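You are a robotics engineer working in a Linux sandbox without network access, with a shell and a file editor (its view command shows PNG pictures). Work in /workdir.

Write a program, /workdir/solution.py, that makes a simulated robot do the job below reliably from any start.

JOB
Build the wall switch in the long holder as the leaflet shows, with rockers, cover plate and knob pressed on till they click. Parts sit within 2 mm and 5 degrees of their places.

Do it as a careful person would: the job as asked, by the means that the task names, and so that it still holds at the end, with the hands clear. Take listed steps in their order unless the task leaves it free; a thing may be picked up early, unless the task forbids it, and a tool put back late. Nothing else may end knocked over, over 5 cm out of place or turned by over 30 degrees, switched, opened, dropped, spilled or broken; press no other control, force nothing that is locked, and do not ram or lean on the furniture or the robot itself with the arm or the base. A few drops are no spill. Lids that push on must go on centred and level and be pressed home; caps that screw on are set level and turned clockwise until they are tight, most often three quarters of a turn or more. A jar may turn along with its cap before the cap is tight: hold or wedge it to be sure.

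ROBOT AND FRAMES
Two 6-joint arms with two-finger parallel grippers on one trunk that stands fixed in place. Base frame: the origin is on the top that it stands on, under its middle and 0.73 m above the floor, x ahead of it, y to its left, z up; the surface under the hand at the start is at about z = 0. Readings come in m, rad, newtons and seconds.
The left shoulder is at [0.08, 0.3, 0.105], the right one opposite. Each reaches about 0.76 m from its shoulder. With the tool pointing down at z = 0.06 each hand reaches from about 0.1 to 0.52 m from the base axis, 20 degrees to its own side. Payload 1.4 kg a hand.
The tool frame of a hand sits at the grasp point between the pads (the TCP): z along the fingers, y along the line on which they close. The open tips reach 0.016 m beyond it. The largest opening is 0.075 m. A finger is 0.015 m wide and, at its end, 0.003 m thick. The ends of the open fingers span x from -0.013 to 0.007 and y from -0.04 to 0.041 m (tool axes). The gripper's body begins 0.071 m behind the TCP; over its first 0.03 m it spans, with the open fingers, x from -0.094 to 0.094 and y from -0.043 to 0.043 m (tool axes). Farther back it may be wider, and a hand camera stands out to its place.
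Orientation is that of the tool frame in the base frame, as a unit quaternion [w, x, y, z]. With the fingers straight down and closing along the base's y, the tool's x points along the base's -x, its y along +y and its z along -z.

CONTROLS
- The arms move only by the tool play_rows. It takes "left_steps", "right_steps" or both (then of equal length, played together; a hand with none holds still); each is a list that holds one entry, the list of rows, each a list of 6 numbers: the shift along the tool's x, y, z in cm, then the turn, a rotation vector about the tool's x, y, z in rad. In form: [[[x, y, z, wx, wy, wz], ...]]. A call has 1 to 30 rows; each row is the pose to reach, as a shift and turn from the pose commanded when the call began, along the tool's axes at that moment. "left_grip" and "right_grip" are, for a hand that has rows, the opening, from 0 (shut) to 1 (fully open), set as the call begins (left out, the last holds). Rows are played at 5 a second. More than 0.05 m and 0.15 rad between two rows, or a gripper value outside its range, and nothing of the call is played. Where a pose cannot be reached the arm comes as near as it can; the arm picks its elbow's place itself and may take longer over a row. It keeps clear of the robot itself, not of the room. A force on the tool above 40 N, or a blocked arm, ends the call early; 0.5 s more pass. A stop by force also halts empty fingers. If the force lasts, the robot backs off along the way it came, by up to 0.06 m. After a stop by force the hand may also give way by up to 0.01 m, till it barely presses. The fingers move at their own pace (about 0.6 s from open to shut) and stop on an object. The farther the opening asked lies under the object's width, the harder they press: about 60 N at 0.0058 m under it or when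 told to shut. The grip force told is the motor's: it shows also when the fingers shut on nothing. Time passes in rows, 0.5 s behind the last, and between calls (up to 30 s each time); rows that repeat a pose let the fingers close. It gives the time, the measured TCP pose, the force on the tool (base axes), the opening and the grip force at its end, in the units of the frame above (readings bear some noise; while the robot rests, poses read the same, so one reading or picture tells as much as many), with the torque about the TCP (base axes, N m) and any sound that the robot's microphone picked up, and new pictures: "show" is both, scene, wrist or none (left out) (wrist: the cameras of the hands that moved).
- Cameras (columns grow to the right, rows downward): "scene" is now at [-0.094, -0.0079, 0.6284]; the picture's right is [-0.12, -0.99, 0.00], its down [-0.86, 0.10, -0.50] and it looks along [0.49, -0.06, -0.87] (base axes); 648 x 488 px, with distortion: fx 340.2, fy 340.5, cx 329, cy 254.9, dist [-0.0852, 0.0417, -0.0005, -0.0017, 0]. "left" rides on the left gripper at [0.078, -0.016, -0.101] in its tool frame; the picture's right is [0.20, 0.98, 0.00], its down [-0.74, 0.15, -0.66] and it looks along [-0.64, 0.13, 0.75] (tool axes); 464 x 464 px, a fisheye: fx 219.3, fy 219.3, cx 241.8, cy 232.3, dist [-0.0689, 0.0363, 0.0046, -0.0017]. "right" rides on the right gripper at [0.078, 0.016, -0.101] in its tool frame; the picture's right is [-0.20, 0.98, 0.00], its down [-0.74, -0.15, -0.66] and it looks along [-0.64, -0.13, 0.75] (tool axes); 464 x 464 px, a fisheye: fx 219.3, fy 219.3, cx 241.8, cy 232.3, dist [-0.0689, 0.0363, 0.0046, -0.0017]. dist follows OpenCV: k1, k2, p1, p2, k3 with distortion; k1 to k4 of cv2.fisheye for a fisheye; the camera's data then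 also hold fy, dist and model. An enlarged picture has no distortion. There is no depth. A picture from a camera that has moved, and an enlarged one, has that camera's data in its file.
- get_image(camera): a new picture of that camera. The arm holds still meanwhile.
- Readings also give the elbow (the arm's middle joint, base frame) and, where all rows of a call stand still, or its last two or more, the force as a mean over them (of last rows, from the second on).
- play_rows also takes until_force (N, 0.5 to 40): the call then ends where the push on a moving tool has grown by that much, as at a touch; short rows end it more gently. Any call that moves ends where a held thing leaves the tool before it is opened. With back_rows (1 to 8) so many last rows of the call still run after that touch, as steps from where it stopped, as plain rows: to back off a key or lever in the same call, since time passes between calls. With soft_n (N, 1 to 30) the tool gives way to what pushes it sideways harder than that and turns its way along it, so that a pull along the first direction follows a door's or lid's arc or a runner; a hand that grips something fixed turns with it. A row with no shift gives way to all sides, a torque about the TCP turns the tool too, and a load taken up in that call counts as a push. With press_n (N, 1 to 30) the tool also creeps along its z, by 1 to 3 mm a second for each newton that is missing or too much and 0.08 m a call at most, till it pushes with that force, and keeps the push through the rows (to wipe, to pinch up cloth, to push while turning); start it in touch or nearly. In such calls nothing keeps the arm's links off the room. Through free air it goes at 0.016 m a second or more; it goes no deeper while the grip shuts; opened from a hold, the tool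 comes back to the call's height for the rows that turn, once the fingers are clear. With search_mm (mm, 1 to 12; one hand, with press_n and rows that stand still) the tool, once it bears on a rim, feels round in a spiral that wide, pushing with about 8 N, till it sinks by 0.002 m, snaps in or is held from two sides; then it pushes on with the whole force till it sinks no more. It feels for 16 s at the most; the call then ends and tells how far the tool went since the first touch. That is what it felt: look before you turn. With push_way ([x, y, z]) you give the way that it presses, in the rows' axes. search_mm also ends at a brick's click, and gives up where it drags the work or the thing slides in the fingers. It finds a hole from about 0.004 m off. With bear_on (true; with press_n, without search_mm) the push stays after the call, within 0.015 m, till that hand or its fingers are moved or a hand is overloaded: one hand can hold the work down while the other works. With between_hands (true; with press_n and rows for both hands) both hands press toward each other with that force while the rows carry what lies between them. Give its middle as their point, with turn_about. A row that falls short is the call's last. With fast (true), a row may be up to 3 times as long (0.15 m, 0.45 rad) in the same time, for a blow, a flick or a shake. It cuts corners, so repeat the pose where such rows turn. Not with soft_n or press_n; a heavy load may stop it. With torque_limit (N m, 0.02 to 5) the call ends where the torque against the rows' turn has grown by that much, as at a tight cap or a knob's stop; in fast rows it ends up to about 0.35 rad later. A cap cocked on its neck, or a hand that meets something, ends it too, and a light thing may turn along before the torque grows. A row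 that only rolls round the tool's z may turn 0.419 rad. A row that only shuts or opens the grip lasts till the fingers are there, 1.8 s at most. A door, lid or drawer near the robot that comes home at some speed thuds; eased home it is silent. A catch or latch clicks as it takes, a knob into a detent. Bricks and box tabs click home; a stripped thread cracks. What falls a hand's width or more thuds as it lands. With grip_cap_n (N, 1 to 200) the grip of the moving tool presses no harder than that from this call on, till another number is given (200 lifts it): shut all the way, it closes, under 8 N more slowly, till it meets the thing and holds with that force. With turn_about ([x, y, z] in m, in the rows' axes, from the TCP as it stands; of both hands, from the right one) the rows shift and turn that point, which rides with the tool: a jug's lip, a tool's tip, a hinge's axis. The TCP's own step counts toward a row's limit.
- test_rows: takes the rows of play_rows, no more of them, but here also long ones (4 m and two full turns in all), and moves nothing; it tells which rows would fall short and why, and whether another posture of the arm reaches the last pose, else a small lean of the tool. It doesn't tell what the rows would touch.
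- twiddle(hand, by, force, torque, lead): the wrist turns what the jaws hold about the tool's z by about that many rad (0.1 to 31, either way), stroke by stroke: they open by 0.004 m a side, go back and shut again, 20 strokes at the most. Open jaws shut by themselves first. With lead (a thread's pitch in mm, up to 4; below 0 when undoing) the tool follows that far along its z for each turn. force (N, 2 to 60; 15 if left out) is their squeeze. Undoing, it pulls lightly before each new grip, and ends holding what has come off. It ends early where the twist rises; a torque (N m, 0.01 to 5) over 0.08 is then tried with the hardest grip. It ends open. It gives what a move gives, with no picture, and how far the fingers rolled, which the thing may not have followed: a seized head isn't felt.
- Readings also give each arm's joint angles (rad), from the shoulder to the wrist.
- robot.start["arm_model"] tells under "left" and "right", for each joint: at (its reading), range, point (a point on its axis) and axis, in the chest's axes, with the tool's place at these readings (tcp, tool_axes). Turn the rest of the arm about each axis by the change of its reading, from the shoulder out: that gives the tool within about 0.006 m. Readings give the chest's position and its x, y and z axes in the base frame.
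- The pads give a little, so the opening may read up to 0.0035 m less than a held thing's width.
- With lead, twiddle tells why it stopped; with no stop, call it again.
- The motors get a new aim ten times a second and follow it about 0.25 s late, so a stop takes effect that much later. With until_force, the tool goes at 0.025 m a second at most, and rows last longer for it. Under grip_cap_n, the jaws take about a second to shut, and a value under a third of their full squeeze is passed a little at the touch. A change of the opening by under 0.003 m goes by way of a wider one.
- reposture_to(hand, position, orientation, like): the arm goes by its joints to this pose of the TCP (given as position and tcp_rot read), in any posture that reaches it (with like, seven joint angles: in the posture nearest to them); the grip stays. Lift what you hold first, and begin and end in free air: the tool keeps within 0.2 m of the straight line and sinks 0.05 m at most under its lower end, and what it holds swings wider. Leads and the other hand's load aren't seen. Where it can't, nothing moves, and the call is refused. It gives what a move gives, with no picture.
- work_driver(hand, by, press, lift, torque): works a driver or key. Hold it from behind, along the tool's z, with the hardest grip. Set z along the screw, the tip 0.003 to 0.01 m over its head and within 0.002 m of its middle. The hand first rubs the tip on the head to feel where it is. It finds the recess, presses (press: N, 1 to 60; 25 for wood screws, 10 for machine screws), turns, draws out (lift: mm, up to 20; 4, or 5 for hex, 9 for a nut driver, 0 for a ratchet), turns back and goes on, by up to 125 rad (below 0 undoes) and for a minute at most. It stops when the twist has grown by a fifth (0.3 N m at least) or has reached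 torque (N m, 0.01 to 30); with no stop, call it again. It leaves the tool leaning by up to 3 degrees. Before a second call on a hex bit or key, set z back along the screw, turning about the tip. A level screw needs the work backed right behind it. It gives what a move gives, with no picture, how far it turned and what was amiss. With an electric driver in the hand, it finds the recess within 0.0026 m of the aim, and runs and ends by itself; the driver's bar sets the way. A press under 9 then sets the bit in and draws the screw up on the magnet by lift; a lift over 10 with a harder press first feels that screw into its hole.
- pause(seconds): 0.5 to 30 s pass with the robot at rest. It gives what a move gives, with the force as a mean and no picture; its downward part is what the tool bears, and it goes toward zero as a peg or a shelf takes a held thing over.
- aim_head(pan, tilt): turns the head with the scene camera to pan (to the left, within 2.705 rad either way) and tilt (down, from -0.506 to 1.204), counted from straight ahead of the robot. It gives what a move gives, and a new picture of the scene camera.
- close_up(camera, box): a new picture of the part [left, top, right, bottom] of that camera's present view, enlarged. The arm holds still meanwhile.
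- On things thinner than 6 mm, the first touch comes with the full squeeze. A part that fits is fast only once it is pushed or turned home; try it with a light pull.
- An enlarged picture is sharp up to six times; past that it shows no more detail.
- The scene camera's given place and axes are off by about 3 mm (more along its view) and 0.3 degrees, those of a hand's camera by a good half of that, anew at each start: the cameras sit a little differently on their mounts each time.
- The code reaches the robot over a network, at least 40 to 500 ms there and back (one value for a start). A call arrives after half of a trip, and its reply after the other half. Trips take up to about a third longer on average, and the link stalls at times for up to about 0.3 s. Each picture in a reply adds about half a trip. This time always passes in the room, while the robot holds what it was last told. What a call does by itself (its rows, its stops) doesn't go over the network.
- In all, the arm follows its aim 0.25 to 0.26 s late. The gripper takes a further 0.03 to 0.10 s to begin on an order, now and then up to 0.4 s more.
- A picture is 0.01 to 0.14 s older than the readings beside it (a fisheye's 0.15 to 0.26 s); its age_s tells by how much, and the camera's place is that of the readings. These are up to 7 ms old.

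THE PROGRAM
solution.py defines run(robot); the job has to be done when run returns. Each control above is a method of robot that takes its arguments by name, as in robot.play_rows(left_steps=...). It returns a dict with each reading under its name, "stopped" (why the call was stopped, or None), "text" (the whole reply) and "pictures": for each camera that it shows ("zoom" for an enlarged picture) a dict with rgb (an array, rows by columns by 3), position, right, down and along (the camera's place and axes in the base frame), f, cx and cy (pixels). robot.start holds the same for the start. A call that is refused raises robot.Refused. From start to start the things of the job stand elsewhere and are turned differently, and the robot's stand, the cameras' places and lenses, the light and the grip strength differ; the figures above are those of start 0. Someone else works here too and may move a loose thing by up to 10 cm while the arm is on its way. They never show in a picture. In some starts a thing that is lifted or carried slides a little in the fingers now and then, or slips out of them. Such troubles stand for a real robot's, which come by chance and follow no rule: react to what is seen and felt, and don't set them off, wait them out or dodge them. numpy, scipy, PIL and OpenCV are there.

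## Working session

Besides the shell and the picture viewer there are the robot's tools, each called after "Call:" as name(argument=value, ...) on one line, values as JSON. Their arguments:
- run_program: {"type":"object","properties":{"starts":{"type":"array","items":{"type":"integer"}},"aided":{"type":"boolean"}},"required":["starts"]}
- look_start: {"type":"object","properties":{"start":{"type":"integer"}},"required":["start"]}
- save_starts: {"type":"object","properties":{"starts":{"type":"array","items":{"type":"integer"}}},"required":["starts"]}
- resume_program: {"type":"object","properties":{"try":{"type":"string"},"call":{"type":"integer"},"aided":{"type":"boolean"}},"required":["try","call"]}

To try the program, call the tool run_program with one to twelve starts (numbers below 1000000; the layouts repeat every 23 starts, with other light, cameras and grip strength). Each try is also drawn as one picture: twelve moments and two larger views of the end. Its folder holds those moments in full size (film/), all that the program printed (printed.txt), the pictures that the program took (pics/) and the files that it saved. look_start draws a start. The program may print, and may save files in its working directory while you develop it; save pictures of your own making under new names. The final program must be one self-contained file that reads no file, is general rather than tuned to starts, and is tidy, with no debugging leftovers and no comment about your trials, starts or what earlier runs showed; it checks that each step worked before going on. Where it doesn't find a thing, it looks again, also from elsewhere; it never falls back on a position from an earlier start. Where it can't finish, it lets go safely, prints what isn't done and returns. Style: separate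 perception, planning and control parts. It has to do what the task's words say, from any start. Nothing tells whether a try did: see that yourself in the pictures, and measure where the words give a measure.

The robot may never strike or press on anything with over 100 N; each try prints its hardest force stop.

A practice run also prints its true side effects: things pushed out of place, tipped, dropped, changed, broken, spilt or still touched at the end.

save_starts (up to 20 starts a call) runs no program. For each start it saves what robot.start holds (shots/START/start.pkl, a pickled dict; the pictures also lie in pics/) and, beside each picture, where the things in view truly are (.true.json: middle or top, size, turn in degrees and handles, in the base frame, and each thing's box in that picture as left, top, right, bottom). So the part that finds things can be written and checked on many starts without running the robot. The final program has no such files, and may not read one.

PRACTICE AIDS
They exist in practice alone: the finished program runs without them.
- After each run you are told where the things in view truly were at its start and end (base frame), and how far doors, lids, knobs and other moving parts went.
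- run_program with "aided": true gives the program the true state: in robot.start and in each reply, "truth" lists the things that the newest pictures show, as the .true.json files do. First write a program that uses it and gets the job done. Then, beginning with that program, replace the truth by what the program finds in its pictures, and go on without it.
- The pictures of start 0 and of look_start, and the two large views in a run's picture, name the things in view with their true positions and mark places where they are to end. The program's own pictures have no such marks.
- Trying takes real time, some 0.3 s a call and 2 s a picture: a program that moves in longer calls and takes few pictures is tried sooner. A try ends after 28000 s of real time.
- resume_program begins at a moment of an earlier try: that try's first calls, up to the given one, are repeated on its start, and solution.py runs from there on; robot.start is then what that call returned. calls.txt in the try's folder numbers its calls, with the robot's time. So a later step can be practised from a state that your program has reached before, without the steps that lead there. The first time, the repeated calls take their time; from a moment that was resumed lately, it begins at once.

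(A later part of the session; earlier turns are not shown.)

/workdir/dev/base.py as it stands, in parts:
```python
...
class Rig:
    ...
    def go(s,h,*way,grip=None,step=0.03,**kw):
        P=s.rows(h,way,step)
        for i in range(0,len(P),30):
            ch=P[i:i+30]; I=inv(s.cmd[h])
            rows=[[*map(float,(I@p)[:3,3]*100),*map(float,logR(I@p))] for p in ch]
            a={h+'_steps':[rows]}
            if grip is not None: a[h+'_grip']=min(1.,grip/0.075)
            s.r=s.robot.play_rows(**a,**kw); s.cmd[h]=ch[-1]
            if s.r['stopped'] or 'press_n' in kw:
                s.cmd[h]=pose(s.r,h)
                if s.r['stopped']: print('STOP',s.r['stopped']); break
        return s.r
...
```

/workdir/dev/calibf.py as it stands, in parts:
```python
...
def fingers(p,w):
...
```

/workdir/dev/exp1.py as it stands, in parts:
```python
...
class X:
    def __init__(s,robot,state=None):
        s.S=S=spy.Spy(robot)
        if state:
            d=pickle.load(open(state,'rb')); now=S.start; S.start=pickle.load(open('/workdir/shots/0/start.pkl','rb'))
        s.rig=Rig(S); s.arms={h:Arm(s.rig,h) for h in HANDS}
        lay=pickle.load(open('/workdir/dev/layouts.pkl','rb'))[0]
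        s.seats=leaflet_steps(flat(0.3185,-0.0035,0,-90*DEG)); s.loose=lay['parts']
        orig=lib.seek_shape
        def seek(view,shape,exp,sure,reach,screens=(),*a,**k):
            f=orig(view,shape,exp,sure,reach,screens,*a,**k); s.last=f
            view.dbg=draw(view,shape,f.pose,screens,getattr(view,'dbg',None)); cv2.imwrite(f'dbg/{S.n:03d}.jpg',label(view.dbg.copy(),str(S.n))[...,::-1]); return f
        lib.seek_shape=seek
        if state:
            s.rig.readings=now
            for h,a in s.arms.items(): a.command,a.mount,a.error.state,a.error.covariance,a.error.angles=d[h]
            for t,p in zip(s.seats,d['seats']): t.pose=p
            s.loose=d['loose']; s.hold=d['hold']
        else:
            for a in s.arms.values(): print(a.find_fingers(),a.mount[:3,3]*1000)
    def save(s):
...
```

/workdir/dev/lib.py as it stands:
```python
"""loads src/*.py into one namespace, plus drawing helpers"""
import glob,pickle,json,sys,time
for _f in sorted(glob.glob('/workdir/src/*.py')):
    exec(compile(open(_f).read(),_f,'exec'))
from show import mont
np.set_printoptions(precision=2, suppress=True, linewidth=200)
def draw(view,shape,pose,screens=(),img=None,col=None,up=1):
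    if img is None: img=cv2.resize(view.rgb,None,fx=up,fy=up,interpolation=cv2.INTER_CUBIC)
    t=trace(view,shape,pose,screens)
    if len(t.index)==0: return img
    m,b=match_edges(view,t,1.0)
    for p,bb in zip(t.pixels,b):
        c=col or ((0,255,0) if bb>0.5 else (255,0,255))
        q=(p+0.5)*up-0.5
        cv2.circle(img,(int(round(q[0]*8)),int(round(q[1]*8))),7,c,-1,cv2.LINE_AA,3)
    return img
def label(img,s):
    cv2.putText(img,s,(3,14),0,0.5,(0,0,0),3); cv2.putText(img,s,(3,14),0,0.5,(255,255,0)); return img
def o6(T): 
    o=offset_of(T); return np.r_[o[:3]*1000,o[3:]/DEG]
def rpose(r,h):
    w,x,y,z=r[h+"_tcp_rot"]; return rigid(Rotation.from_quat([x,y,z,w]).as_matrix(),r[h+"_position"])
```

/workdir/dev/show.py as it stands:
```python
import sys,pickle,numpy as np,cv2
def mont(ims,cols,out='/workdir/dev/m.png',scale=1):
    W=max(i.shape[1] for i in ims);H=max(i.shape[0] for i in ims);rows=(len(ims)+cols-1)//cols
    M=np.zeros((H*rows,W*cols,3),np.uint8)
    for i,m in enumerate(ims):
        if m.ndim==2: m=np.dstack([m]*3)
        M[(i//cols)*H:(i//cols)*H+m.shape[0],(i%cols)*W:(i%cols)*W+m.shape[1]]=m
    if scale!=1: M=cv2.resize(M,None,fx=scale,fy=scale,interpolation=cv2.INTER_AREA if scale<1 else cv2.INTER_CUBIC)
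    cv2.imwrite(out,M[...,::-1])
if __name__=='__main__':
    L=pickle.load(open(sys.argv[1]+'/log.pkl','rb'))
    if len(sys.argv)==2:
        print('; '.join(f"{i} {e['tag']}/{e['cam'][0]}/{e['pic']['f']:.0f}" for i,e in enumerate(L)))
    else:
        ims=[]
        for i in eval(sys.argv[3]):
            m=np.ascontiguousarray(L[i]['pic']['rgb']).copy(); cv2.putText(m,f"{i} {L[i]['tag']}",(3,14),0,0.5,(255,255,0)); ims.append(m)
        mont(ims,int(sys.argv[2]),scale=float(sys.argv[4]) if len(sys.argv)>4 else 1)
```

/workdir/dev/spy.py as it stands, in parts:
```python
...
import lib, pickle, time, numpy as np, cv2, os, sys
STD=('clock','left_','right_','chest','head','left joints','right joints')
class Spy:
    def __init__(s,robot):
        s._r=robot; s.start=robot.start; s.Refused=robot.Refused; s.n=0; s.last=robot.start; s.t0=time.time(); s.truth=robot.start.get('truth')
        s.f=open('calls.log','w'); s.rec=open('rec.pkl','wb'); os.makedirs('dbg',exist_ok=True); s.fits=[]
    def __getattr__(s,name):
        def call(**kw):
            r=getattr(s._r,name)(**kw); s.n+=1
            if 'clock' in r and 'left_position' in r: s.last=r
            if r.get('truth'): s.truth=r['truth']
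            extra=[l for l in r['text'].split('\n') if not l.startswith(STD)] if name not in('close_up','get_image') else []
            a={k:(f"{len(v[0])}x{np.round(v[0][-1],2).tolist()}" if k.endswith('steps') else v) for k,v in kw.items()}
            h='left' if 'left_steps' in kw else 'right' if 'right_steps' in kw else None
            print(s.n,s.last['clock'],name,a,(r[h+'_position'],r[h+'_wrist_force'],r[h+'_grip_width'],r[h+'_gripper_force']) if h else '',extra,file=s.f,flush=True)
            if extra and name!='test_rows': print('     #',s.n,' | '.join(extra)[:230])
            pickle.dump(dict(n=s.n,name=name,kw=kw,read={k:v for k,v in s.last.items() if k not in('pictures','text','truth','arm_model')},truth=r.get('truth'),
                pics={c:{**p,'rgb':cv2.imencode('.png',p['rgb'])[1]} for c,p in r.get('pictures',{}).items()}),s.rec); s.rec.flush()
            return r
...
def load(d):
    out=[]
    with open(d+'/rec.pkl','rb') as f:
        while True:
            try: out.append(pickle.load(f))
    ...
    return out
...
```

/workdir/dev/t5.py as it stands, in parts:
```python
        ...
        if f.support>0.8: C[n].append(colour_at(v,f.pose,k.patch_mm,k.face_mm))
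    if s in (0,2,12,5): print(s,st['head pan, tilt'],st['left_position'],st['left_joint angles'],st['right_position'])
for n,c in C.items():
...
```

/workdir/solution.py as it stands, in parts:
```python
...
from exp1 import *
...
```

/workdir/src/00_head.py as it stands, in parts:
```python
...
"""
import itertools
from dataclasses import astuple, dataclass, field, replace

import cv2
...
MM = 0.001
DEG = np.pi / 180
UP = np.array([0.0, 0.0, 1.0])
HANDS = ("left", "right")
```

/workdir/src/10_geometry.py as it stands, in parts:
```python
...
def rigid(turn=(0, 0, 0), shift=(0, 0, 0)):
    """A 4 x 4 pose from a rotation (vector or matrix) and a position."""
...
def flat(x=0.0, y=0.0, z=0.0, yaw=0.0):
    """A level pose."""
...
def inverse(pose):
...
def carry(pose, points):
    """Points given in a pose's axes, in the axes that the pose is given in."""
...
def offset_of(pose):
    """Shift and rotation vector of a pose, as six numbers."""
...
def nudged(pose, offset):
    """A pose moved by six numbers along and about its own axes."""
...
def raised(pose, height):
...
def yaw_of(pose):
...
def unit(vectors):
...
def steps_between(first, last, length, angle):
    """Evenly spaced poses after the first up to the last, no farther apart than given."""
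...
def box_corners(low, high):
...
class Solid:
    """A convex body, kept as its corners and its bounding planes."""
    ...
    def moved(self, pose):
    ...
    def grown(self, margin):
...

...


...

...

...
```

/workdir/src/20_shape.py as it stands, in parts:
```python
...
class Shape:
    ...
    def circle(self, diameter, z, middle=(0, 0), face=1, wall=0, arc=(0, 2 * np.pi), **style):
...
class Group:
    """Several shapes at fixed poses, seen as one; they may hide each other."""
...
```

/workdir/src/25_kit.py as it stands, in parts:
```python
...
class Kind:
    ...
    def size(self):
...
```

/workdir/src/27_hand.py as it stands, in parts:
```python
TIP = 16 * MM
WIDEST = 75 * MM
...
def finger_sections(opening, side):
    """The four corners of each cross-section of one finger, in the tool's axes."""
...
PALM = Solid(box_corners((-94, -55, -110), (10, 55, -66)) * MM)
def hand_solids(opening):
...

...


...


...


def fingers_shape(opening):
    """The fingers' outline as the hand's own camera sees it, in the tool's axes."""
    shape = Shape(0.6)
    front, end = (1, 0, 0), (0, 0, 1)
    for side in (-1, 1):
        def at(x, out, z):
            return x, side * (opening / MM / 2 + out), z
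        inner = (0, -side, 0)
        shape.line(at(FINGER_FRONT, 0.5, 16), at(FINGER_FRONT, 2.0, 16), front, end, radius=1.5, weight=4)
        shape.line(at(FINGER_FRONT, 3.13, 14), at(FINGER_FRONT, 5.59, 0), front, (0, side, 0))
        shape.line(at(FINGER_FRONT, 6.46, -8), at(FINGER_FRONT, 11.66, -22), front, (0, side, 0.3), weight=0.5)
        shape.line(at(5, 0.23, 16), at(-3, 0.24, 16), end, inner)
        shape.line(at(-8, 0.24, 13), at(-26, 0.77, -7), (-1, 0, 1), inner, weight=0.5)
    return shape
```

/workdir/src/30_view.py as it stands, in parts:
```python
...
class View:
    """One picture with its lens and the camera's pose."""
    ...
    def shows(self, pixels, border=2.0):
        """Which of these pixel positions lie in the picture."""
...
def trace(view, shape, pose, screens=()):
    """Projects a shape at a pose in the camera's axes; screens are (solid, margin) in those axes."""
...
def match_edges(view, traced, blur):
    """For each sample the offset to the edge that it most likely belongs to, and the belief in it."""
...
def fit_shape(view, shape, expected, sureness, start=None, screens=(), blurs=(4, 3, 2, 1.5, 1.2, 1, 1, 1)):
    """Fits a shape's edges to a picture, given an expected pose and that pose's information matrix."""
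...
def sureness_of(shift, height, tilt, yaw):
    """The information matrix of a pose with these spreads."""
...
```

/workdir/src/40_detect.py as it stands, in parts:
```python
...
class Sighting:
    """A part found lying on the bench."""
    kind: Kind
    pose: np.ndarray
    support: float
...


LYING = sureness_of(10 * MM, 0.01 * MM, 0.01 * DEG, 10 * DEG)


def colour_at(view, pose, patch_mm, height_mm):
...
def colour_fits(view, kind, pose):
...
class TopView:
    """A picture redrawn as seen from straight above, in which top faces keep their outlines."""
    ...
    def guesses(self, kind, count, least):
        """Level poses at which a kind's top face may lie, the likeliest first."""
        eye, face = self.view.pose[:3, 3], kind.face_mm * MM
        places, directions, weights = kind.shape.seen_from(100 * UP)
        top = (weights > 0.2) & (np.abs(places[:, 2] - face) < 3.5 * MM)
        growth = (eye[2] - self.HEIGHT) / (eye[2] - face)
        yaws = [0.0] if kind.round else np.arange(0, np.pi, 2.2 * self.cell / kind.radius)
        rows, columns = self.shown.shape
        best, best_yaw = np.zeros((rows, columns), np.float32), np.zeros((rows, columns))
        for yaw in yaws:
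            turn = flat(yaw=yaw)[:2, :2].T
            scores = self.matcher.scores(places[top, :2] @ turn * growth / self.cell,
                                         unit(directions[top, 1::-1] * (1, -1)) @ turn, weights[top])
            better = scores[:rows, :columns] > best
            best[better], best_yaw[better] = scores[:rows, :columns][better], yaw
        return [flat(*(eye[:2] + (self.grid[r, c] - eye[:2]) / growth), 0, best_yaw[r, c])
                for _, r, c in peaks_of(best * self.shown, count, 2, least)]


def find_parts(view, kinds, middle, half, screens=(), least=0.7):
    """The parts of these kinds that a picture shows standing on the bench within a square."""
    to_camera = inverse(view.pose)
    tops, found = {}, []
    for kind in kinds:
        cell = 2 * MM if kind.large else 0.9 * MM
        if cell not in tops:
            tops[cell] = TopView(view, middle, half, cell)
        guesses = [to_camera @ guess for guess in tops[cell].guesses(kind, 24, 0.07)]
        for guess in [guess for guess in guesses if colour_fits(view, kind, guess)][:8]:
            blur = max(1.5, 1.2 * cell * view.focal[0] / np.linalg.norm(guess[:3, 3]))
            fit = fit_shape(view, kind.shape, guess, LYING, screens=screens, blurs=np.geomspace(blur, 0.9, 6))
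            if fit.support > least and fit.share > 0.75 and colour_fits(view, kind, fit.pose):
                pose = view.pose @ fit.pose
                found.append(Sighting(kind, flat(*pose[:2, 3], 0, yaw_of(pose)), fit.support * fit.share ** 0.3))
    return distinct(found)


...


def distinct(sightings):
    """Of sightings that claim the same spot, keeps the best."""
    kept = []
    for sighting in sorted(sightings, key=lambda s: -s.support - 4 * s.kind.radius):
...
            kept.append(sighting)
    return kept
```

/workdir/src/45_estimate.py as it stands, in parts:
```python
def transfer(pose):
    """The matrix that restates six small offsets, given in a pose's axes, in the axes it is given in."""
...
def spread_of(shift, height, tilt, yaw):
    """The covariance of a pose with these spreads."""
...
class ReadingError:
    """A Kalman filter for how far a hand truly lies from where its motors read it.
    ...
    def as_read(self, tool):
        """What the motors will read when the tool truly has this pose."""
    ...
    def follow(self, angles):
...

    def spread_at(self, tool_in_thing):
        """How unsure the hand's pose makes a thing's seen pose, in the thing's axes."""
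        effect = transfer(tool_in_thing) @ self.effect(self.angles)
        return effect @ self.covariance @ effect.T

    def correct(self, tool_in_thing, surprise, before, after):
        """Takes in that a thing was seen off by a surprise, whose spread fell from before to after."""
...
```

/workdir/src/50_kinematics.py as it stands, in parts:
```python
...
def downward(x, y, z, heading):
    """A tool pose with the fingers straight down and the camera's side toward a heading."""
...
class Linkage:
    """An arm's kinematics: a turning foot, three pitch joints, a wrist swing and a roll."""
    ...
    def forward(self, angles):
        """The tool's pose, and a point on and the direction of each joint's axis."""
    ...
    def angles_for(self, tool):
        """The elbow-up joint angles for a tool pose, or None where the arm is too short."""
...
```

View /workdir/dev/m.png

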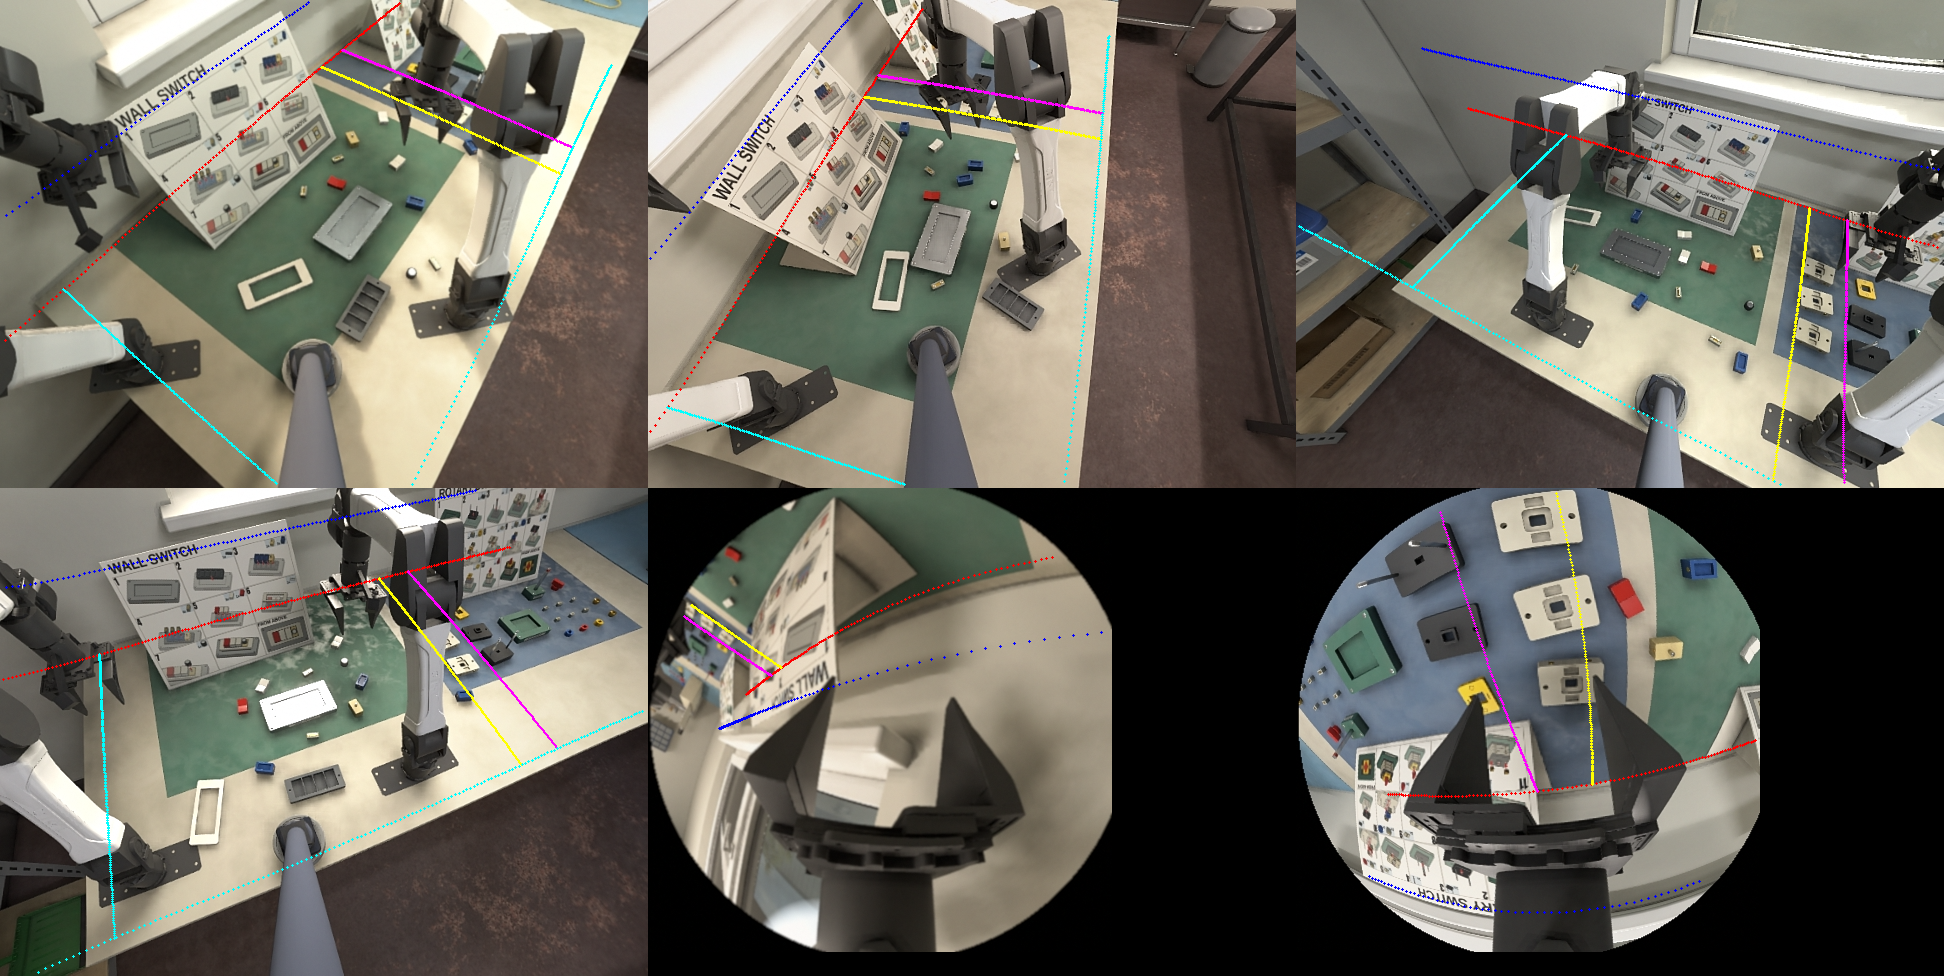

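```bash
cd /workdir && cat > src/55_steps.py <<'EOF'
@dataclass(eq=False)
class Seat:
    """One step of the leaflet: a kind of part, and its place on the part that takes it."""
    kind: Kind
    base: "Seat | None"
    x_mm: float
    z_mm: float
    pose: "np.ndarray | None" = None     # where the part sits, once it is in

    @property
    def place(self):
        return self.base.pose @ flat(self.x_mm * MM, 0, self.z_mm * MM)


def leaflet_steps(holder_pose):
    """The holder and then the thirteen parts in the leaflet's order; x runs right as seen from the label."""
    holder = Seat(HOLDER, None, 0, 0, holder_pose)
    frame = Seat(FRAME, holder, 0, 11)
    modules = [Seat(kind, frame, (bay - 1.5) * BAY_PITCH, 3) for bay, kind in enumerate((BODY, BODY, BODY, DIMMER))]
    sliders = [Seat(SLIDER, body, 0, 14) for body in modules[:3]]
    rockers = [Seat(kind, slider, 0, 5) for kind, slider in zip((RED_ROCKER, WHITE_ROCKER, WHITE_ROCKER), sliders)]
    return [holder, frame, *modules, *sliders, *rockers, Seat(COVER, frame, 0, 12), Seat(KNOB, modules[3], 0, 20)]


class Bench:
    """What is known to stand on the bench.  Its constants are in the holder's axes."""

    WORK_AREA = np.array([(-0.46, -0.34), (0.45, 0.28)])
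    KEEP_OUT = {"wall": ((-2, 0.42, -1), (2, 1, 2)), "sill": ((-0.16, 0.36, 0.18), (2, 1, 0.34)),
                "shelf": ((-2, -2, -1), (-0.64, 1, 2)), "other kit": ((0.53, -0.2, 0), (2, 1, 0.11)),
                "other leaflet": ((0.5, 0.19, 0), (2, 1, 0.28))}

    def __init__(self, holder, leaflet):
        self.holder, self.leaflet = holder, leaflet
        self.seats = leaflet_steps(holder)
        self.loose = []
        self.furniture = [Solid(box_corners(*box)).moved(holder) for box in self.KEEP_OUT.values()]
        self.board = LEAFLET.solids[0].moved(leaflet)

    @property
    def filled(self):
        return [seat for seat in self.seats if seat.pose is not None]

    @property
    def empty(self):
        return [seat for seat in self.seats if seat.pose is None]

    @property
    def missing(self):
        """The kinds of which fewer parts have been found than are still to be fitted."""
        needed, found = [seat.kind for seat in self.empty], [part.kind for part in self.loose]
        return [kind for kind in dict.fromkeys(needed) if found.count(kind) < needed.count(kind)]

    def covers(self, point, margin=0.0):
        """Whether a point lies in the work area, grown by a margin."""
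        spot = carry(inverse(self.holder), (*point[:2], 0))[:2]
        return (spot > self.WORK_AREA[0] - margin).all() and (spot < self.WORK_AREA[1] + margin).all()

    def note(self, sightings):
        """Takes in parts that were seen; they replace what was thought to lie there."""
        taken = Obstacles([self.board, *HOLDER.solids(self.holder)])
        fresh = [part for part in distinct(sightings) if self.covers(part.pose[:3, 3])
                 and taken.clearance(balls_of([part.pose[:3, 3] + 5 * MM * UP], 0)) > 0]
        self.loose = fresh + [old for old in self.loose if not any(overlap(old, new) for new in fresh)]

    def solids(self, without=()):
        """Everything that an arm has to keep clear of, but for the given parts and seats."""
        things = [thing for thing in self.loose + self.filled if thing not in without]
        return [*self.furniture, self.board.grown(6 * MM),
                *(solid for thing in things for solid in thing.kind.solids(thing.pose))]
EOF
cat > src/57_plan.py <<'EOF'
def grasp_of(kind, turn, lean=0.0):
    """The tool's pose in a part's axes: turned about the upright, leaning toward the camera's side."""
    tips = kind.tips_mm * MM + 5 * MM * abs(np.sin(lean))
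    return downward(0, 0, tips, turn) @ rigid((0, -lean, 0)) @ rigid(shift=(1.5 * MM, 0, -TIP))


def width_of(kind, grasp):
    return np.abs(grasp[:3, 1]) @ kind.size if not kind.round else kind.size[1]


def limb(start, end, radius):
    """A solid round a stretch."""
    rays = unit([ray for ray in itertools.product((-1, 0, 1), repeat=3) if np.count_nonzero(ray) == 2])
    return Solid(np.vstack([start + 1.25 * radius * rays, end + 1.25 * radius * rays]))


@dataclass
class Leg:
    """One arm's errand: a part, how it is gripped, and the pose that it is taken to."""
    arm: "Arm"
    part: Sighting
    grasp: np.ndarray
    opening: float
    cost: float
    place: "np.ndarray | None" = None
    relay: bool = False


class Planner:
    """Chooses arms, grasps and routes."""

    TRAVEL_TIPS = 85 * MM
    FITTING_LEANS = np.array([0, 8, 16, 22]) * DEG
    RELAY_LEANS = np.array([0, 12, -12, 22, -22, 32, 42]) * DEG
    RELAY_COST = 3.5
    POLE = [limb(np.array([0.005, 0, -0.04]), np.array([0.005, 0, -0.02]), 0.06),
            limb(np.array([0.005, 0, 0]), np.array([-0.17, 0, 0.6]), 0.035)]

    def __init__(self, bench, arms):
        self.bench, self.arms = bench, arms
        feet = [arm.linkage.foot * (1, 1, 0) for arm in arms]
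        self.mounts = self.POLE + [limb(foot, foot + 0.105 * UP, 0.042) for foot in feet]
        self.plates = [Solid(foot + box_corners((-0.037, -0.102, -0.01), (0.037, 0.102, 0.004))) for foot in feet]

    def obstacles(self, arm, without=()):
        return Obstacles(self.bench.solids(without) + self.mounts)

    @staticmethod
    def clearance(arm, tool, opening, obstacles, load=()):
        """How far the arm, its hand and the points of a load stay from the obstacles and from each other."""
        angles = arm.linkage.angles_for(tool)
        if angles is None:
            return -1.0
        shoulder, elbow, knuckle = arm.linkage.forward(angles)[1][1:4]
        hand = hand_balls(opening, arm.mount[:3, 3], load)
        hand[:, :3] = carry(tool, hand[:, :3])
        upper_arm = np.linspace(shoulder, elbow, 8)
        own = (np.linalg.norm(hand[:, None, :3] - upper_arm, axis=2).min(axis=1) - hand[:, 3]).min() - 0.038
        return min(own, obstacles.clearance(np.vstack([hand, balls_of(np.linspace(elbow, knuckle, 5), 0.05)])))

    def strain(self, arm, tool, rise, opening, obstacles):
        """The cost of working at a tool pose and up to a rise above it; infinite where the arm cannot."""
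        slack = min(arm.slack(tool), arm.slack(raised(tool, rise)))
        room = self.clearance(arm, tool, opening, obstacles) if slack > 0.05 else -1.0
        if room < -1 * MM:
            return np.inf
        return 15 * max(0.0, 0.18 - slack) + 4 * max(0.0, 1 - room / (5 * MM))

    def pickups(self, arm, part, turns, leans):
        """The ways in which an arm can pick a part up, the easiest first."""
        obstacles = self.obstacles(arm, [part])
        legs = []
        for turn, lean in itertools.product(np.arange(12) * 30 * DEG if part.kind.round else turns, leans):
            grasp = grasp_of(part.kind, turn, lean)
            if any(side == arm.side and np.allclose(grasp, tried) for side, tried in part.failed_grasps):
                continue
            options = []
            for gap, extra in ((8 * MM, 0.0), (4.5 * MM, 1.0)):
                opening = min(WIDEST, width_of(part.kind, grasp) + 2 * gap)
                cost = extra + self.strain(arm, part.pose @ grasp, 40 * MM, opening, obstacles)
                options.append(Leg(arm, part, grasp, opening, cost + abs(lean) / (20 * DEG) + (lean / (18 * DEG)) ** 2))
            legs.append(min(options, key=cost_of))
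        return sorted((leg for leg in legs if leg.cost < np.inf), key=cost_of)

    def fitting(self, arm, part, seat):
        """The easiest leg that takes a part straight to its seat, or None."""
        obstacles = self.obstacles(arm, [part, *self.bench.filled])
        legs = []
        for leg in self.pickups(arm, part, (0, np.pi), self.FITTING_LEANS):
            for turn in (0, np.pi):
                place = seat.place @ flat(yaw=turn - yaw_of(leg.grasp))
                cost = self.strain(arm, place @ leg.grasp, (seat.kind.entry_mm + 22) * MM, leg.opening, obstacles)
                legs.append(replace(leg, place=place, cost=leg.cost + cost))
        return min((leg for leg in legs if leg.cost < np.inf), key=cost_of, default=None)

    def free_spots(self, part, near):
        """Level poses with room for a part and the fingers, those nearest to a point first."""
        obstacles = Obstacles(self.bench.solids([part]) + self.mounts + self.plates)
        half = part.kind.size[:2] / 2
        footprint = [(x, y, 2 * MM) for x in np.linspace(-half[0], half[0], 9 if part.kind.large else 3)
                     for y in np.linspace(-half[1], half[1], 4)]
        spots = [spot for spot in itertools.product(np.arange(0.06, 0.55, 0.02), np.arange(-0.44, 0.45, 0.02))
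                 if self.bench.covers(spot, -30 * MM - part.kind.radius)]
        spots.sort(key=lambda spot: np.linalg.norm(spot - near[:2]))
        for room in (22 * MM, 12 * MM):
            for spot, yaw in itertools.product(spots, np.arange(6) * 30 * DEG):
                pose = flat(*spot, 0, yaw)
                if obstacles.clearance(balls_of(carry(pose, footprint), 0)) > room:
                    yield pose

    def setting_down(self, leg, spot):
        """A leg completed by the easier way of setting its part down on a spot."""
        obstacles = self.obstacles(leg.arm, [leg.part])
        places = [spot @ flat(yaw=turn) for turn in (0, np.pi)]
        return min((replace(leg, place=place, relay=True,
                            cost=leg.cost + self.strain(leg.arm, place @ leg.grasp, 40 * MM, leg.opening, obstacles))
                    for place in places), key=cost_of)

    def relay(self, part, seat):
        """The easiest leg that moves a part to a spot from which it can be fitted, or None."""
        turns = np.arange(0, 360, 180 if part.kind.large else 90) * DEG
        pickups = sorted((leg for arm in self.arms for leg in self.pickups(arm, part, turns, self.RELAY_LEANS)[:5]),
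                         key=cost_of)
        between = np.mean([arm.linkage.foot for arm in self.arms], axis=0) + (0.17, 0, 0)
        legs = []
        for spot in itertools.islice(self.free_spots(part, between), 600 if pickups else 0):
            onward = [self.fitting(arm, Sighting(part.kind, spot, 1.0), seat) for arm in self.arms]
            onward = min((leg.cost for leg in onward if leg), default=np.inf)
            if onward < self.RELAY_COST:
                leg = min((self.setting_down(leg, spot) for leg in pickups), key=cost_of)
                if leg.cost < np.inf:
                    legs.append(replace(leg, cost=leg.cost + onward + self.RELAY_COST))
            if len(legs) >= 12:
                break
        return min(legs, key=cost_of, default=None)

    def next_leg(self, seat):
        """The leg that best brings a part nearer to a seat, or None."""
        parts = [part for part in self.bench.loose if part.kind is seat.kind]
        legs = [leg for part in parts for arm in self.arms if (leg := self.fitting(arm, part, seat))]
        if all(leg.cost > self.RELAY_COST for leg in legs):
            legs += [leg for part in parts if (leg := self.relay(part, seat))]
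        return min(legs, key=cost_of, default=None)

    @staticmethod
    def drawn_in(arm, tool, radius):
        """A tool pose shifted toward the arm's foot till the wrist is within a radius of it."""
        out = (carry(tool, arm.linkage.wrist_in_tool) - arm.linkage.foot) * (1, 1, 0)
        return rigid(shift=unit(out) * min(0.0, radius - np.linalg.norm(out))) @ tool

    def aloft(self, arm, tool):
        """The pose at travelling height over a tool pose, drawn in where the arm is too short."""
        tool = raised(tool, max(0.0, self.TRAVEL_TIPS - carry(tool, (0, 0, TIP))[2]))
        options = [self.drawn_in(arm, tool, radius) for radius in np.arange(0.56, 0.36, -0.01)]
        return next((option for option in options if arm.slack(option) > 0.04), tool)

    @staticmethod
    def sweep(arm, first, last):
        """Tool poses after the first up to the last, with the joints turning evenly and the height held."""
        start, end = arm.linkage.angles_for(first), arm.linkage.angles_for(last)
        if start is None or end is None:
            return [last]
        poses = []
        for share in np.linspace(0, 1, int(np.abs(end - start).max() / 0.13) + 2)[1:-1]:
            tool = arm.linkage.forward(start + share * (end - start))[0]
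            poses.append(raised(tool, first[2, 3] + share * (last[2, 3] - first[2, 3]) - tool[2, 3]))
        return poses + [last]

    def route(self, arm, goal, load=()):
        """Tool poses that lead up, across and down to a goal, and the least clearance on the way across."""
        others = [limb(*ends, 0.05) for other in self.arms if other is not arm for ends in other.stretches]
        obstacles = Obstacles(self.bench.solids() + self.mounts + others)
        first, last = self.aloft(arm, arm.tool), self.aloft(arm, goal)
        enough = min(15 * MM, *(self.clearance(arm, end, WIDEST, obstacles, load) - MM for end in (first, last)))
        best = None
        for radius in (np.inf, 0.38, 0.32, 0.27, 0.23, 0.2):
            corners = [first, self.drawn_in(arm, first, radius), self.drawn_in(arm, last, radius), last]
            poses = [pose for ends in zip(corners, corners[1:]) for pose in self.sweep(arm, *ends)]
            room = min(self.clearance(arm, pose, WIDEST, obstacles, load) for pose in poses)
            if best is None or room > best[1] + MM:
                best = [first, *poses, goal], room
            if room >= enough:
                break
        return best

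    def lookouts(self, arm, bearings, radius):
        """High poses round an arm's foot that it can get to; bearings count outward from straight ahead."""
        options = []
        for bearing in np.array(bearings) * DEG * np.sign(arm.linkage.foot[1]):
            spot = arm.linkage.foot[:2] + radius * np.array([np.cos(bearing), np.sin(bearing)])
            tool = downward(*spot, 0.155, bearing + np.pi)
            if arm.slack(tool) > 0:
                options.append((self.clearance(arm, tool, WIDEST, self.obstacles(arm)), tool))
        roomy = [tool for room, tool in options if room > 12 * MM and self.route(arm, tool)[1] > min(
            10 * MM, self.clearance(arm, arm.tool, WIDEST, self.obstacles(arm)) - 2 * MM)]
        return roomy

    def rest_pose(self, arm):
        """Where an arm waits, out of the other's way and of the scene camera's view."""
        return next(iter(self.lookouts(arm, (80, 60, 100, 40, 20, 0, -15, -30, -45, -60), 0.2)), arm.tool)


def cost_of(leg):
    return leg.cost
EOF
python - <<'EOF'
def sub(f,a,b):
    s=open(f).read(); assert a in s,(f,a); open(f,'w').write(s.replace(a,b))
open('src/10_geometry.py','a').write('''

def balls_of(points, radius):
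    """Points with a radius as a fourth column."""
    return np.insert(np.asarray(points, float).reshape(-1, 3), 3, radius, axis=1)


class Obstacles:
    """Several solids, measured against in one go."""

    def __init__(self, solids):
        self.planes = np.concatenate([solid.planes for solid in solids])
        self.starts = np.cumsum([0] + [len(solid.planes) for solid in solids[:-1]])

    def clearance(self, balls):
        """A lower bound of the least gap between the balls and the solids."""
        gaps = np.maximum.reduceat(self.planes[:, :3] @ balls[:, :3].T + self.planes[:, 3:], self.starts)
        return (gaps.min(axis=0) - balls[:, 3]).min()
''')
sub('src/10_geometry.py','''    def distance(self, points):
        """A lower bound of each point's distance from the body; negative inside it."""
        return (points @ self.planes[:, :3].T + self.planes[:, 3]).max(axis=-1)

''','')
sub('src/27_hand.py','''def fingers_shape(opening):''','''def finger_skin():
    """Points spread over the outside and the edges of a shut finger on the tool's +y side."""
    sections = finger_sections(0, 1)
    levels = np.vstack([np.linspace(low, high, count, endpoint=False)
                        for low, high, count in zip(sections, sections[1:], (4, 4, 1, 1, 1))])
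    outside = np.linspace(levels[:, 1], levels[:, 3], 4).reshape(-1, 3)
    return np.vstack([outside, levels[:, 0], levels[:, 2]])


FINGER_SKIN = finger_skin()
WRIST_BALLS = balls_of([(-0.044, 0, z) for z in (-0.11, -0.145, -0.18)], 0.038)


def hand_balls(opening, camera, load=()):
    """The hand, its camera and the points of a load as balls in the tool's axes."""
    finger = FINGER_SKIN + (0, opening / 2, 0)
    points = np.vstack([finger, finger * (1, -1, 1), PALM.corners, np.reshape(load, (-1, 3))])
    return np.vstack([balls_of(points, 0), WRIST_BALLS, balls_of(camera + (0.006, 0, -0.01), 0.03)])


def fingers_shape(opening):''')
s=open('src/40_detect.py').read()
s=s[:s.index('def distinct')]+'''def overlap(first, second):
    """Whether two sightings claim the same spot."""
    return any((np.abs(carry(inverse(a.pose), b.pose[:3, 3])[:2]) < a.kind.size[:2] / 2 + 3 * MM).all()
               for a, b in ((first, second), (second, first)))


def distinct(sightings):
    """Of sightings that claim the same spot, keeps the best."""
    kept = []
    for sighting in sorted(sightings, key=lambda s: -s.support - 4 * s.kind.radius):
        if not any(overlap(sighting, other) for other in kept):
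            kept.append(sighting)
    return kept
'''
s=s.replace('''    support: float

''','''    support: float
    failed_grasps: list = field(default_factory=list)

''',1)
open('src/40_detect.py','w').write(s)
sub('src/00_head.py','astuple, dataclass','astuple, dataclass, field, replace')
EOF
cat > dev/t6.py <<'EOF'
from lib import *
st=pickle.load(open(f'/workdir/shots/15/start.pkl','rb')); v=View(st['pictures']['scene'])
for g in TopView(v,(0.3,0),0.4,2*MM).guesses(HOLDER,24,0.07):
    p=inverse(v.pose)@g; print(o6(g)[[0,1,5]].round(),colour_fits(v,HOLDER,p),'%.2f'%fit_shape(v,HOLDER.shape,p,LYING,blurs=np.geomspace(1.5,.9,6)).support,end='; ')
EOF
python dev/t6.py
```

```text
[545.  42.  89.] True 0.60; [545.  64.  89.] True 0.63; [545.  26.  89.] True 0.56; [563. 181.  73.] True 0.49; [525.  40.  89.] True 0.57; [525.  48.  91.] True 0.54; [525.  64.  91.] True 0.59; [ 312. -265.    0.] True 0.39; [569. 201.  73.] True 0.45; [ 334. -265.    0.] True 0.42; [525.  26.  89.] True 0.51; [294. 193.  91.] False 0.52; [314. 193.  91.] True 0.81; [ 274. -283.   89.] False 0.32; [573. 211.  73.] True 0.45; [ 274. -299.   89.] False 0.37; [ 450. -281.   89.] True 0.39; [308. 193.  94.] True 0.76; [527. 191.  91.] True 0.46; [286. 193.  91.] True 0.41; [547.   2.  94.] True 0.45; [557. 159.  73.] True 0.45; [545.  88.  91.] True 0.54; [507. 189.  91.] True 0.50; 
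```

```bash
cd /workdir && cat > src/60_arm.py <<'EOF'
# ======================================================================================
# Control
# ======================================================================================

class Setback(Exception):
    """A step did not work out and may be tried again."""


class Rig:
    """The robot's latest readings, the clicks that it has heard, and its cameras."""

    def __init__(self, robot):
        self.robot = robot
        self.readings = robot.start
        self.lenses = {name: View(picture) for name, picture in robot.start["pictures"].items()}
        self.clicks = 0

    def act(self, control, **arguments):
        try:
            self.readings = getattr(self.robot, control)(**arguments)
        except self.robot.Refused as refusal:
            raise Setback(f"{control} was refused: {refusal}") from refusal
        self.clicks += bool(re.search(r"heard:.*(snap|click)", self.readings["text"]))
        return self.readings

    def aim_head(self, point):
        """Turns the scene camera toward a point."""
        x, y, z = point - self.lenses["scene"].pose[:3, 3]
        reply = self.act("aim_head", pan=float(np.clip(np.arctan2(y, x), -1.5, 1.5)),
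                         tilt=float(min(np.arctan2(-z, np.hypot(x, y)), 1.2)))
        self.lenses["scene"] = View(reply["pictures"]["scene"])

    def close_up(self, camera, points):
        """An enlarged picture round points given in the camera's axes."""
        lens = self.lenses[camera]
        pixels = np.clip(lens.pixels(points), 0, (lens.width, lens.height))
        low, high = np.floor(pixels.min(axis=0)), np.ceil(pixels.max(axis=0))
        if (high - low).min() < 16:
            raise Setback(f"the {camera} camera does not look that way")
        return View(self.robot.close_up(camera=camera, box=[int(n) for n in (*low, *high)])["pictures"]["zoom"])


class Arm:
    """One arm, moved in true poses: its readings corrected by what its camera has seen."""

    def __init__(self, rig, side):
        self.rig, self.side = rig, side
        start = rig.robot.start
        chest = rigid(np.array(start["chest axes"]).T, start["chest position"])
        self.linkage = Linkage(start["arm_model"][side], chest)
        self.error = ReadingError(self.linkage, self.angles)
        self.mount = inverse(self.read_pose) @ rig.lenses[side].pose
        self.command = self.read_pose    # what the motors will read once they have followed their aim
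        self.command_known = False
        self.calibrated = False
        self.held = None                 # the kind of part in the fingers
        self.hold = None                 # its pose in the tool's axes

    def reading(self, name):
        return self.rig.readings[f"{self.side}_{name}"]

    @property
    def angles(self):
        return np.array(self.reading("joint angles"))[Linkage.JOINTS]

    @property
    def opening(self):
        return self.reading("grip_width")

    @property
    def read_pose(self):
        w, x, y, z = self.reading("tcp_rot")
        return rigid(Rotation.from_quat([x, y, z, w]).as_matrix(), self.reading("position"))

    @property
    def tool(self):
        return nudged(self.read_pose, self.error.offset(self.angles))

    @property
    def camera(self):
        return self.tool @ self.mount

    @property
    def stretches(self):
        """The ends of the arm's straight pieces, from the foot to the fingers."""
        tool, joints, _ = self.linkage.forward(self.angles)
        chain = [*joints[:4], *carry(tool, [(-0.044, 0, -0.06), self.mount[:3, 3], (0, 0, -0.03)])]
        return list(zip(chain, chain[1:]))

    @property
    def load(self):
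        """The corners of the held part in the tool's axes."""
        return carry(self.hold, self.held.corners) if self.held else ()

    def slack(self, tool):
        return self.linkage.slack(self.error.as_read(tool))

    def play(self, poses, opening=None, **options):
        """Plays one row for each of these read poses, in as few calls as the robot allows."""
        if opening is not None:
            options[f"{self.side}_grip"] = float(np.clip(opening / WIDEST, 0, 1))
        while poses:
            offsets = (offset_of(inverse(self.command) @ pose) for pose in poses[:30])
            rows = [(offset * (100, 100, 100, 1, 1, 1)).tolist()
                    for offset in itertools.takewhile(lambda offset: np.linalg.norm(offset[3:]) < 2.9, offsets)]
            reply = self.rig.act("play_rows", **{f"{self.side}_steps": [rows]}, **options)
            self.error.follow(self.angles)
            self.command, poses = poses[len(rows) - 1], poses[len(rows):]
            if reply["stopped"] or "out of reach" in reply["text"]:
                self.command, self.command_known = self.read_pose, False
                raise Setback(f"the {self.side} arm was stopped: {reply['stopped'] or 'out of reach'}")

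    def run_up(self, goal):
        """A read pose above a read goal from which every joint comes in one way, so that friction acts alike."""
        above = raised(goal, 9 * MM)
        angles = self.linkage.angles_for(above)
        if angles is None:
            return goal
        rates = self.linkage.rates(angles)
        swing = 0.028
        foot_turn = -swing * (rates[:3, 4] @ rates[:3, 0]) / (rates[:3, 0] @ rates[:3, 0])
        return nudged(above, rates @ (foot_turn, 0, 0, 0, swing, 0.03))

    def move(self, *tools, fine=False, **options):
        """Moves through free air by way of true tool poses, and learns how far the arm trails its aim."""
        *stations, goal = [self.error.as_read(tool) for tool in tools]
        poses = [self.command]
        for station in stations + [self.run_up(goal) if fine else goal]:
            poses += steps_between(poses[-1], station, 40 * MM, 0.145)
        if fine:
            poses += poses[-1:] + steps_between(poses[-1], goal, 2 * MM, 0.145)
        trust = 0.6 if self.command_known and np.linalg.norm((goal - self.command)[:3, 3]) < 35 * MM else 1.0
        self.play(poses[1:] + [goal], **options)
        self.command, self.command_known = nudged(goal, trust * offset_of(inverse(goal) @ self.read_pose)), fine

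    def lift(self, height):
        self.command = self.command if self.command_known else self.read_pose
        self.move(*steps_between(self.tool, raised(self.tool, height), 12 * MM, 1.0))

    def press(self, force, seconds, **options):
        """Creeps straight down till the hand pushes with a force."""
        down = self.tool[:3, :3].T @ -UP
        self.command_known = False
        self.play([self.command] * int(5 * seconds), press_n=force, push_way=down.tolist(), **options)
        self.command = self.read_pose
        self.error.loosen()

    def grip(self, opening):
        self.play([self.command], opening)

    def screens(self, margin=1.0 * MM):
        """What of the hand stands in its camera's way."""
        return [(solid.moved(inverse(self.mount)), margin) for solid in hand_solids(self.opening)]

    def close_up(self, point, radius):
        """An enlarged picture of a ball round a true point."""
        middle = carry(inverse(self.camera), point)
        view = self.rig.close_up(self.side, middle + radius * np.vstack([np.eye(3)[:2], -np.eye(3)[:2]]))
        view.pose = self.camera
        return view

    def find_fingers(self):
        """Measures where the camera sits relative to the fingertips."""
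        view = self.close_up(carry(self.tool, (0, 0, 5 * MM)), 50 * MM)
        sureness = sureness_of(3 * MM, 3 * MM, 0.15 * DEG, 0.15 * DEG)
        fit = seek_shape(view, fingers_shape(self.opening), inverse(self.mount), sureness, 6 * MM)
        if fit.support > 0.85:
            self.mount = inverse(fit.pose)
        return fit.support > 0.85

    def sight(self, view, shape, pose, spread, screens=(), least=0.7, check=lambda pose: True):
        """Finds a resting thing in a picture and corrects the hand's pose by it.

        Returns the thing's pose, moved by its share of the mismatch, or None if it is not there.
        """
        tool_in_thing = inverse(pose) @ self.tool
        before = self.error.spread_at(tool_in_thing) + spread
        expected = inverse(self.camera) @ pose
        shift, yaw = np.sqrt(np.trace(before[:3, :3])), np.sqrt(before[5, 5])
        variants = [(0, 0, z, 0, 0, turn) for z in ((0, -4 * MM, 4 * MM) if before[2, 2] > (3 * MM) ** 2 else (0,))
                    for turn in ((0, -3.5 * DEG, 3.5 * DEG) if yaw > 1.5 * DEG else (0,))]
        fit = seek_shape(view, shape, expected, np.linalg.inv(before), 2 * MM + 2.5 * shift,
                         [*self.screens(), *screens], variants)
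        if fit.support < least or not check(fit.pose):
            return None
        surprise = offset_of(inverse(expected) @ fit.pose)
        self.error.correct(tool_in_thing, surprise, before, np.linalg.inv(np.linalg.inv(before) + fit.information))
        view.pose = self.camera
        return nudged(pose, spread @ np.linalg.solve(before, surprise))

    def holds(self):
        """Whether the fingers still stand as wide as the part that they took."""
        return self.held is not None and abs(self.opening + MM - width_of(self.held, inverse(self.hold))) < 3.5 * MM

    def find_hold(self, view):
        """Measures how the held part sits in the fingers; it may have slid or swung between them."""
        squared = between_pads(self.hold)
        to_part = transfer(inverse(squared) @ rigid(shift=(0, 0, TIP - 4 * MM)))
        spreads = np.array([3 * MM, 0.4 * MM, 3 * MM, 0.8 * DEG, 6 * DEG, 0.6 * DEG])
        sureness = np.linalg.inv(to_part @ np.diag(spreads ** 2) @ to_part.T)
        for swings in ((0,), (-4, 4, -8, 8, -13, 13, -19, 19)):
            variants = [to_part @ (0, 0, 0, 0, swing * DEG, 0) for swing in swings]
            fit = seek_shape(view, self.held.shape, inverse(self.mount) @ squared, sureness, 7 * MM,
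                             self.screens(0.3 * MM), variants)
            if fit.support > 0.68:
                self.hold = self.mount @ fit.pose
                return
        raise Setback(f"the {self.held.name} cannot be made out in the fingers")
EOF
cat > src/65_scout.py <<'EOF'
class Scout:
    """Points the cameras at the bench to find the holder, the leaflet and the loose parts."""

    TILE = 0.23

    def __init__(self, rig, arms):
        self.rig, self.arms = rig, arms

    def scene_view(self, middle, half, height=20 * MM):
        """An enlarged scene picture of a square on the bench; the head turns if it has to."""
        corners = box_corners((-half, -half, 0), (half, half, height)) + (*middle[:2], 0)
        lens = self.rig.lenses["scene"]
        inner = 0.3 * corners + 0.7 * corners.mean(axis=0)
        if not lens.shows(lens.pixels(carry(inverse(lens.pose), inner))).all():
            self.rig.aim_head(corners.mean(axis=0))
        return self.rig.close_up("scene", carry(inverse(self.rig.lenses["scene"].pose), corners))

    def screens(self, view):
        return [(limb(*ends, 0.04).moved(inverse(view.pose)), 0.0) for arm in self.arms for ends in arm.stretches]

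    def find_large(self, overview, kind):
        """The best sighting of a large thing: guessed from an overview and confirmed close up."""
        found = []
        for guess in find_parts(overview, [kind], (0.25, 0), 0.6, least=0.4)[:4]:
            middle, half = guess.pose[:2, 3], kind.radius + 20 * MM
            view = self.scene_view(middle, half)
            found += find_parts(view, [kind], middle, half, self.screens(view))
            if any(part.support > 0.8 for part in found):
                break
        return max(found, key=lambda part: part.support, default=None)

    def find_holder(self):
        """The holder's pose, with its label toward the robot."""
        for aside in (0, 0.25, -0.25):
            self.rig.aim_head(np.array([0.26, aside, 0]))
            holder = self.find_large(self.rig.lenses["scene"], HOLDER)
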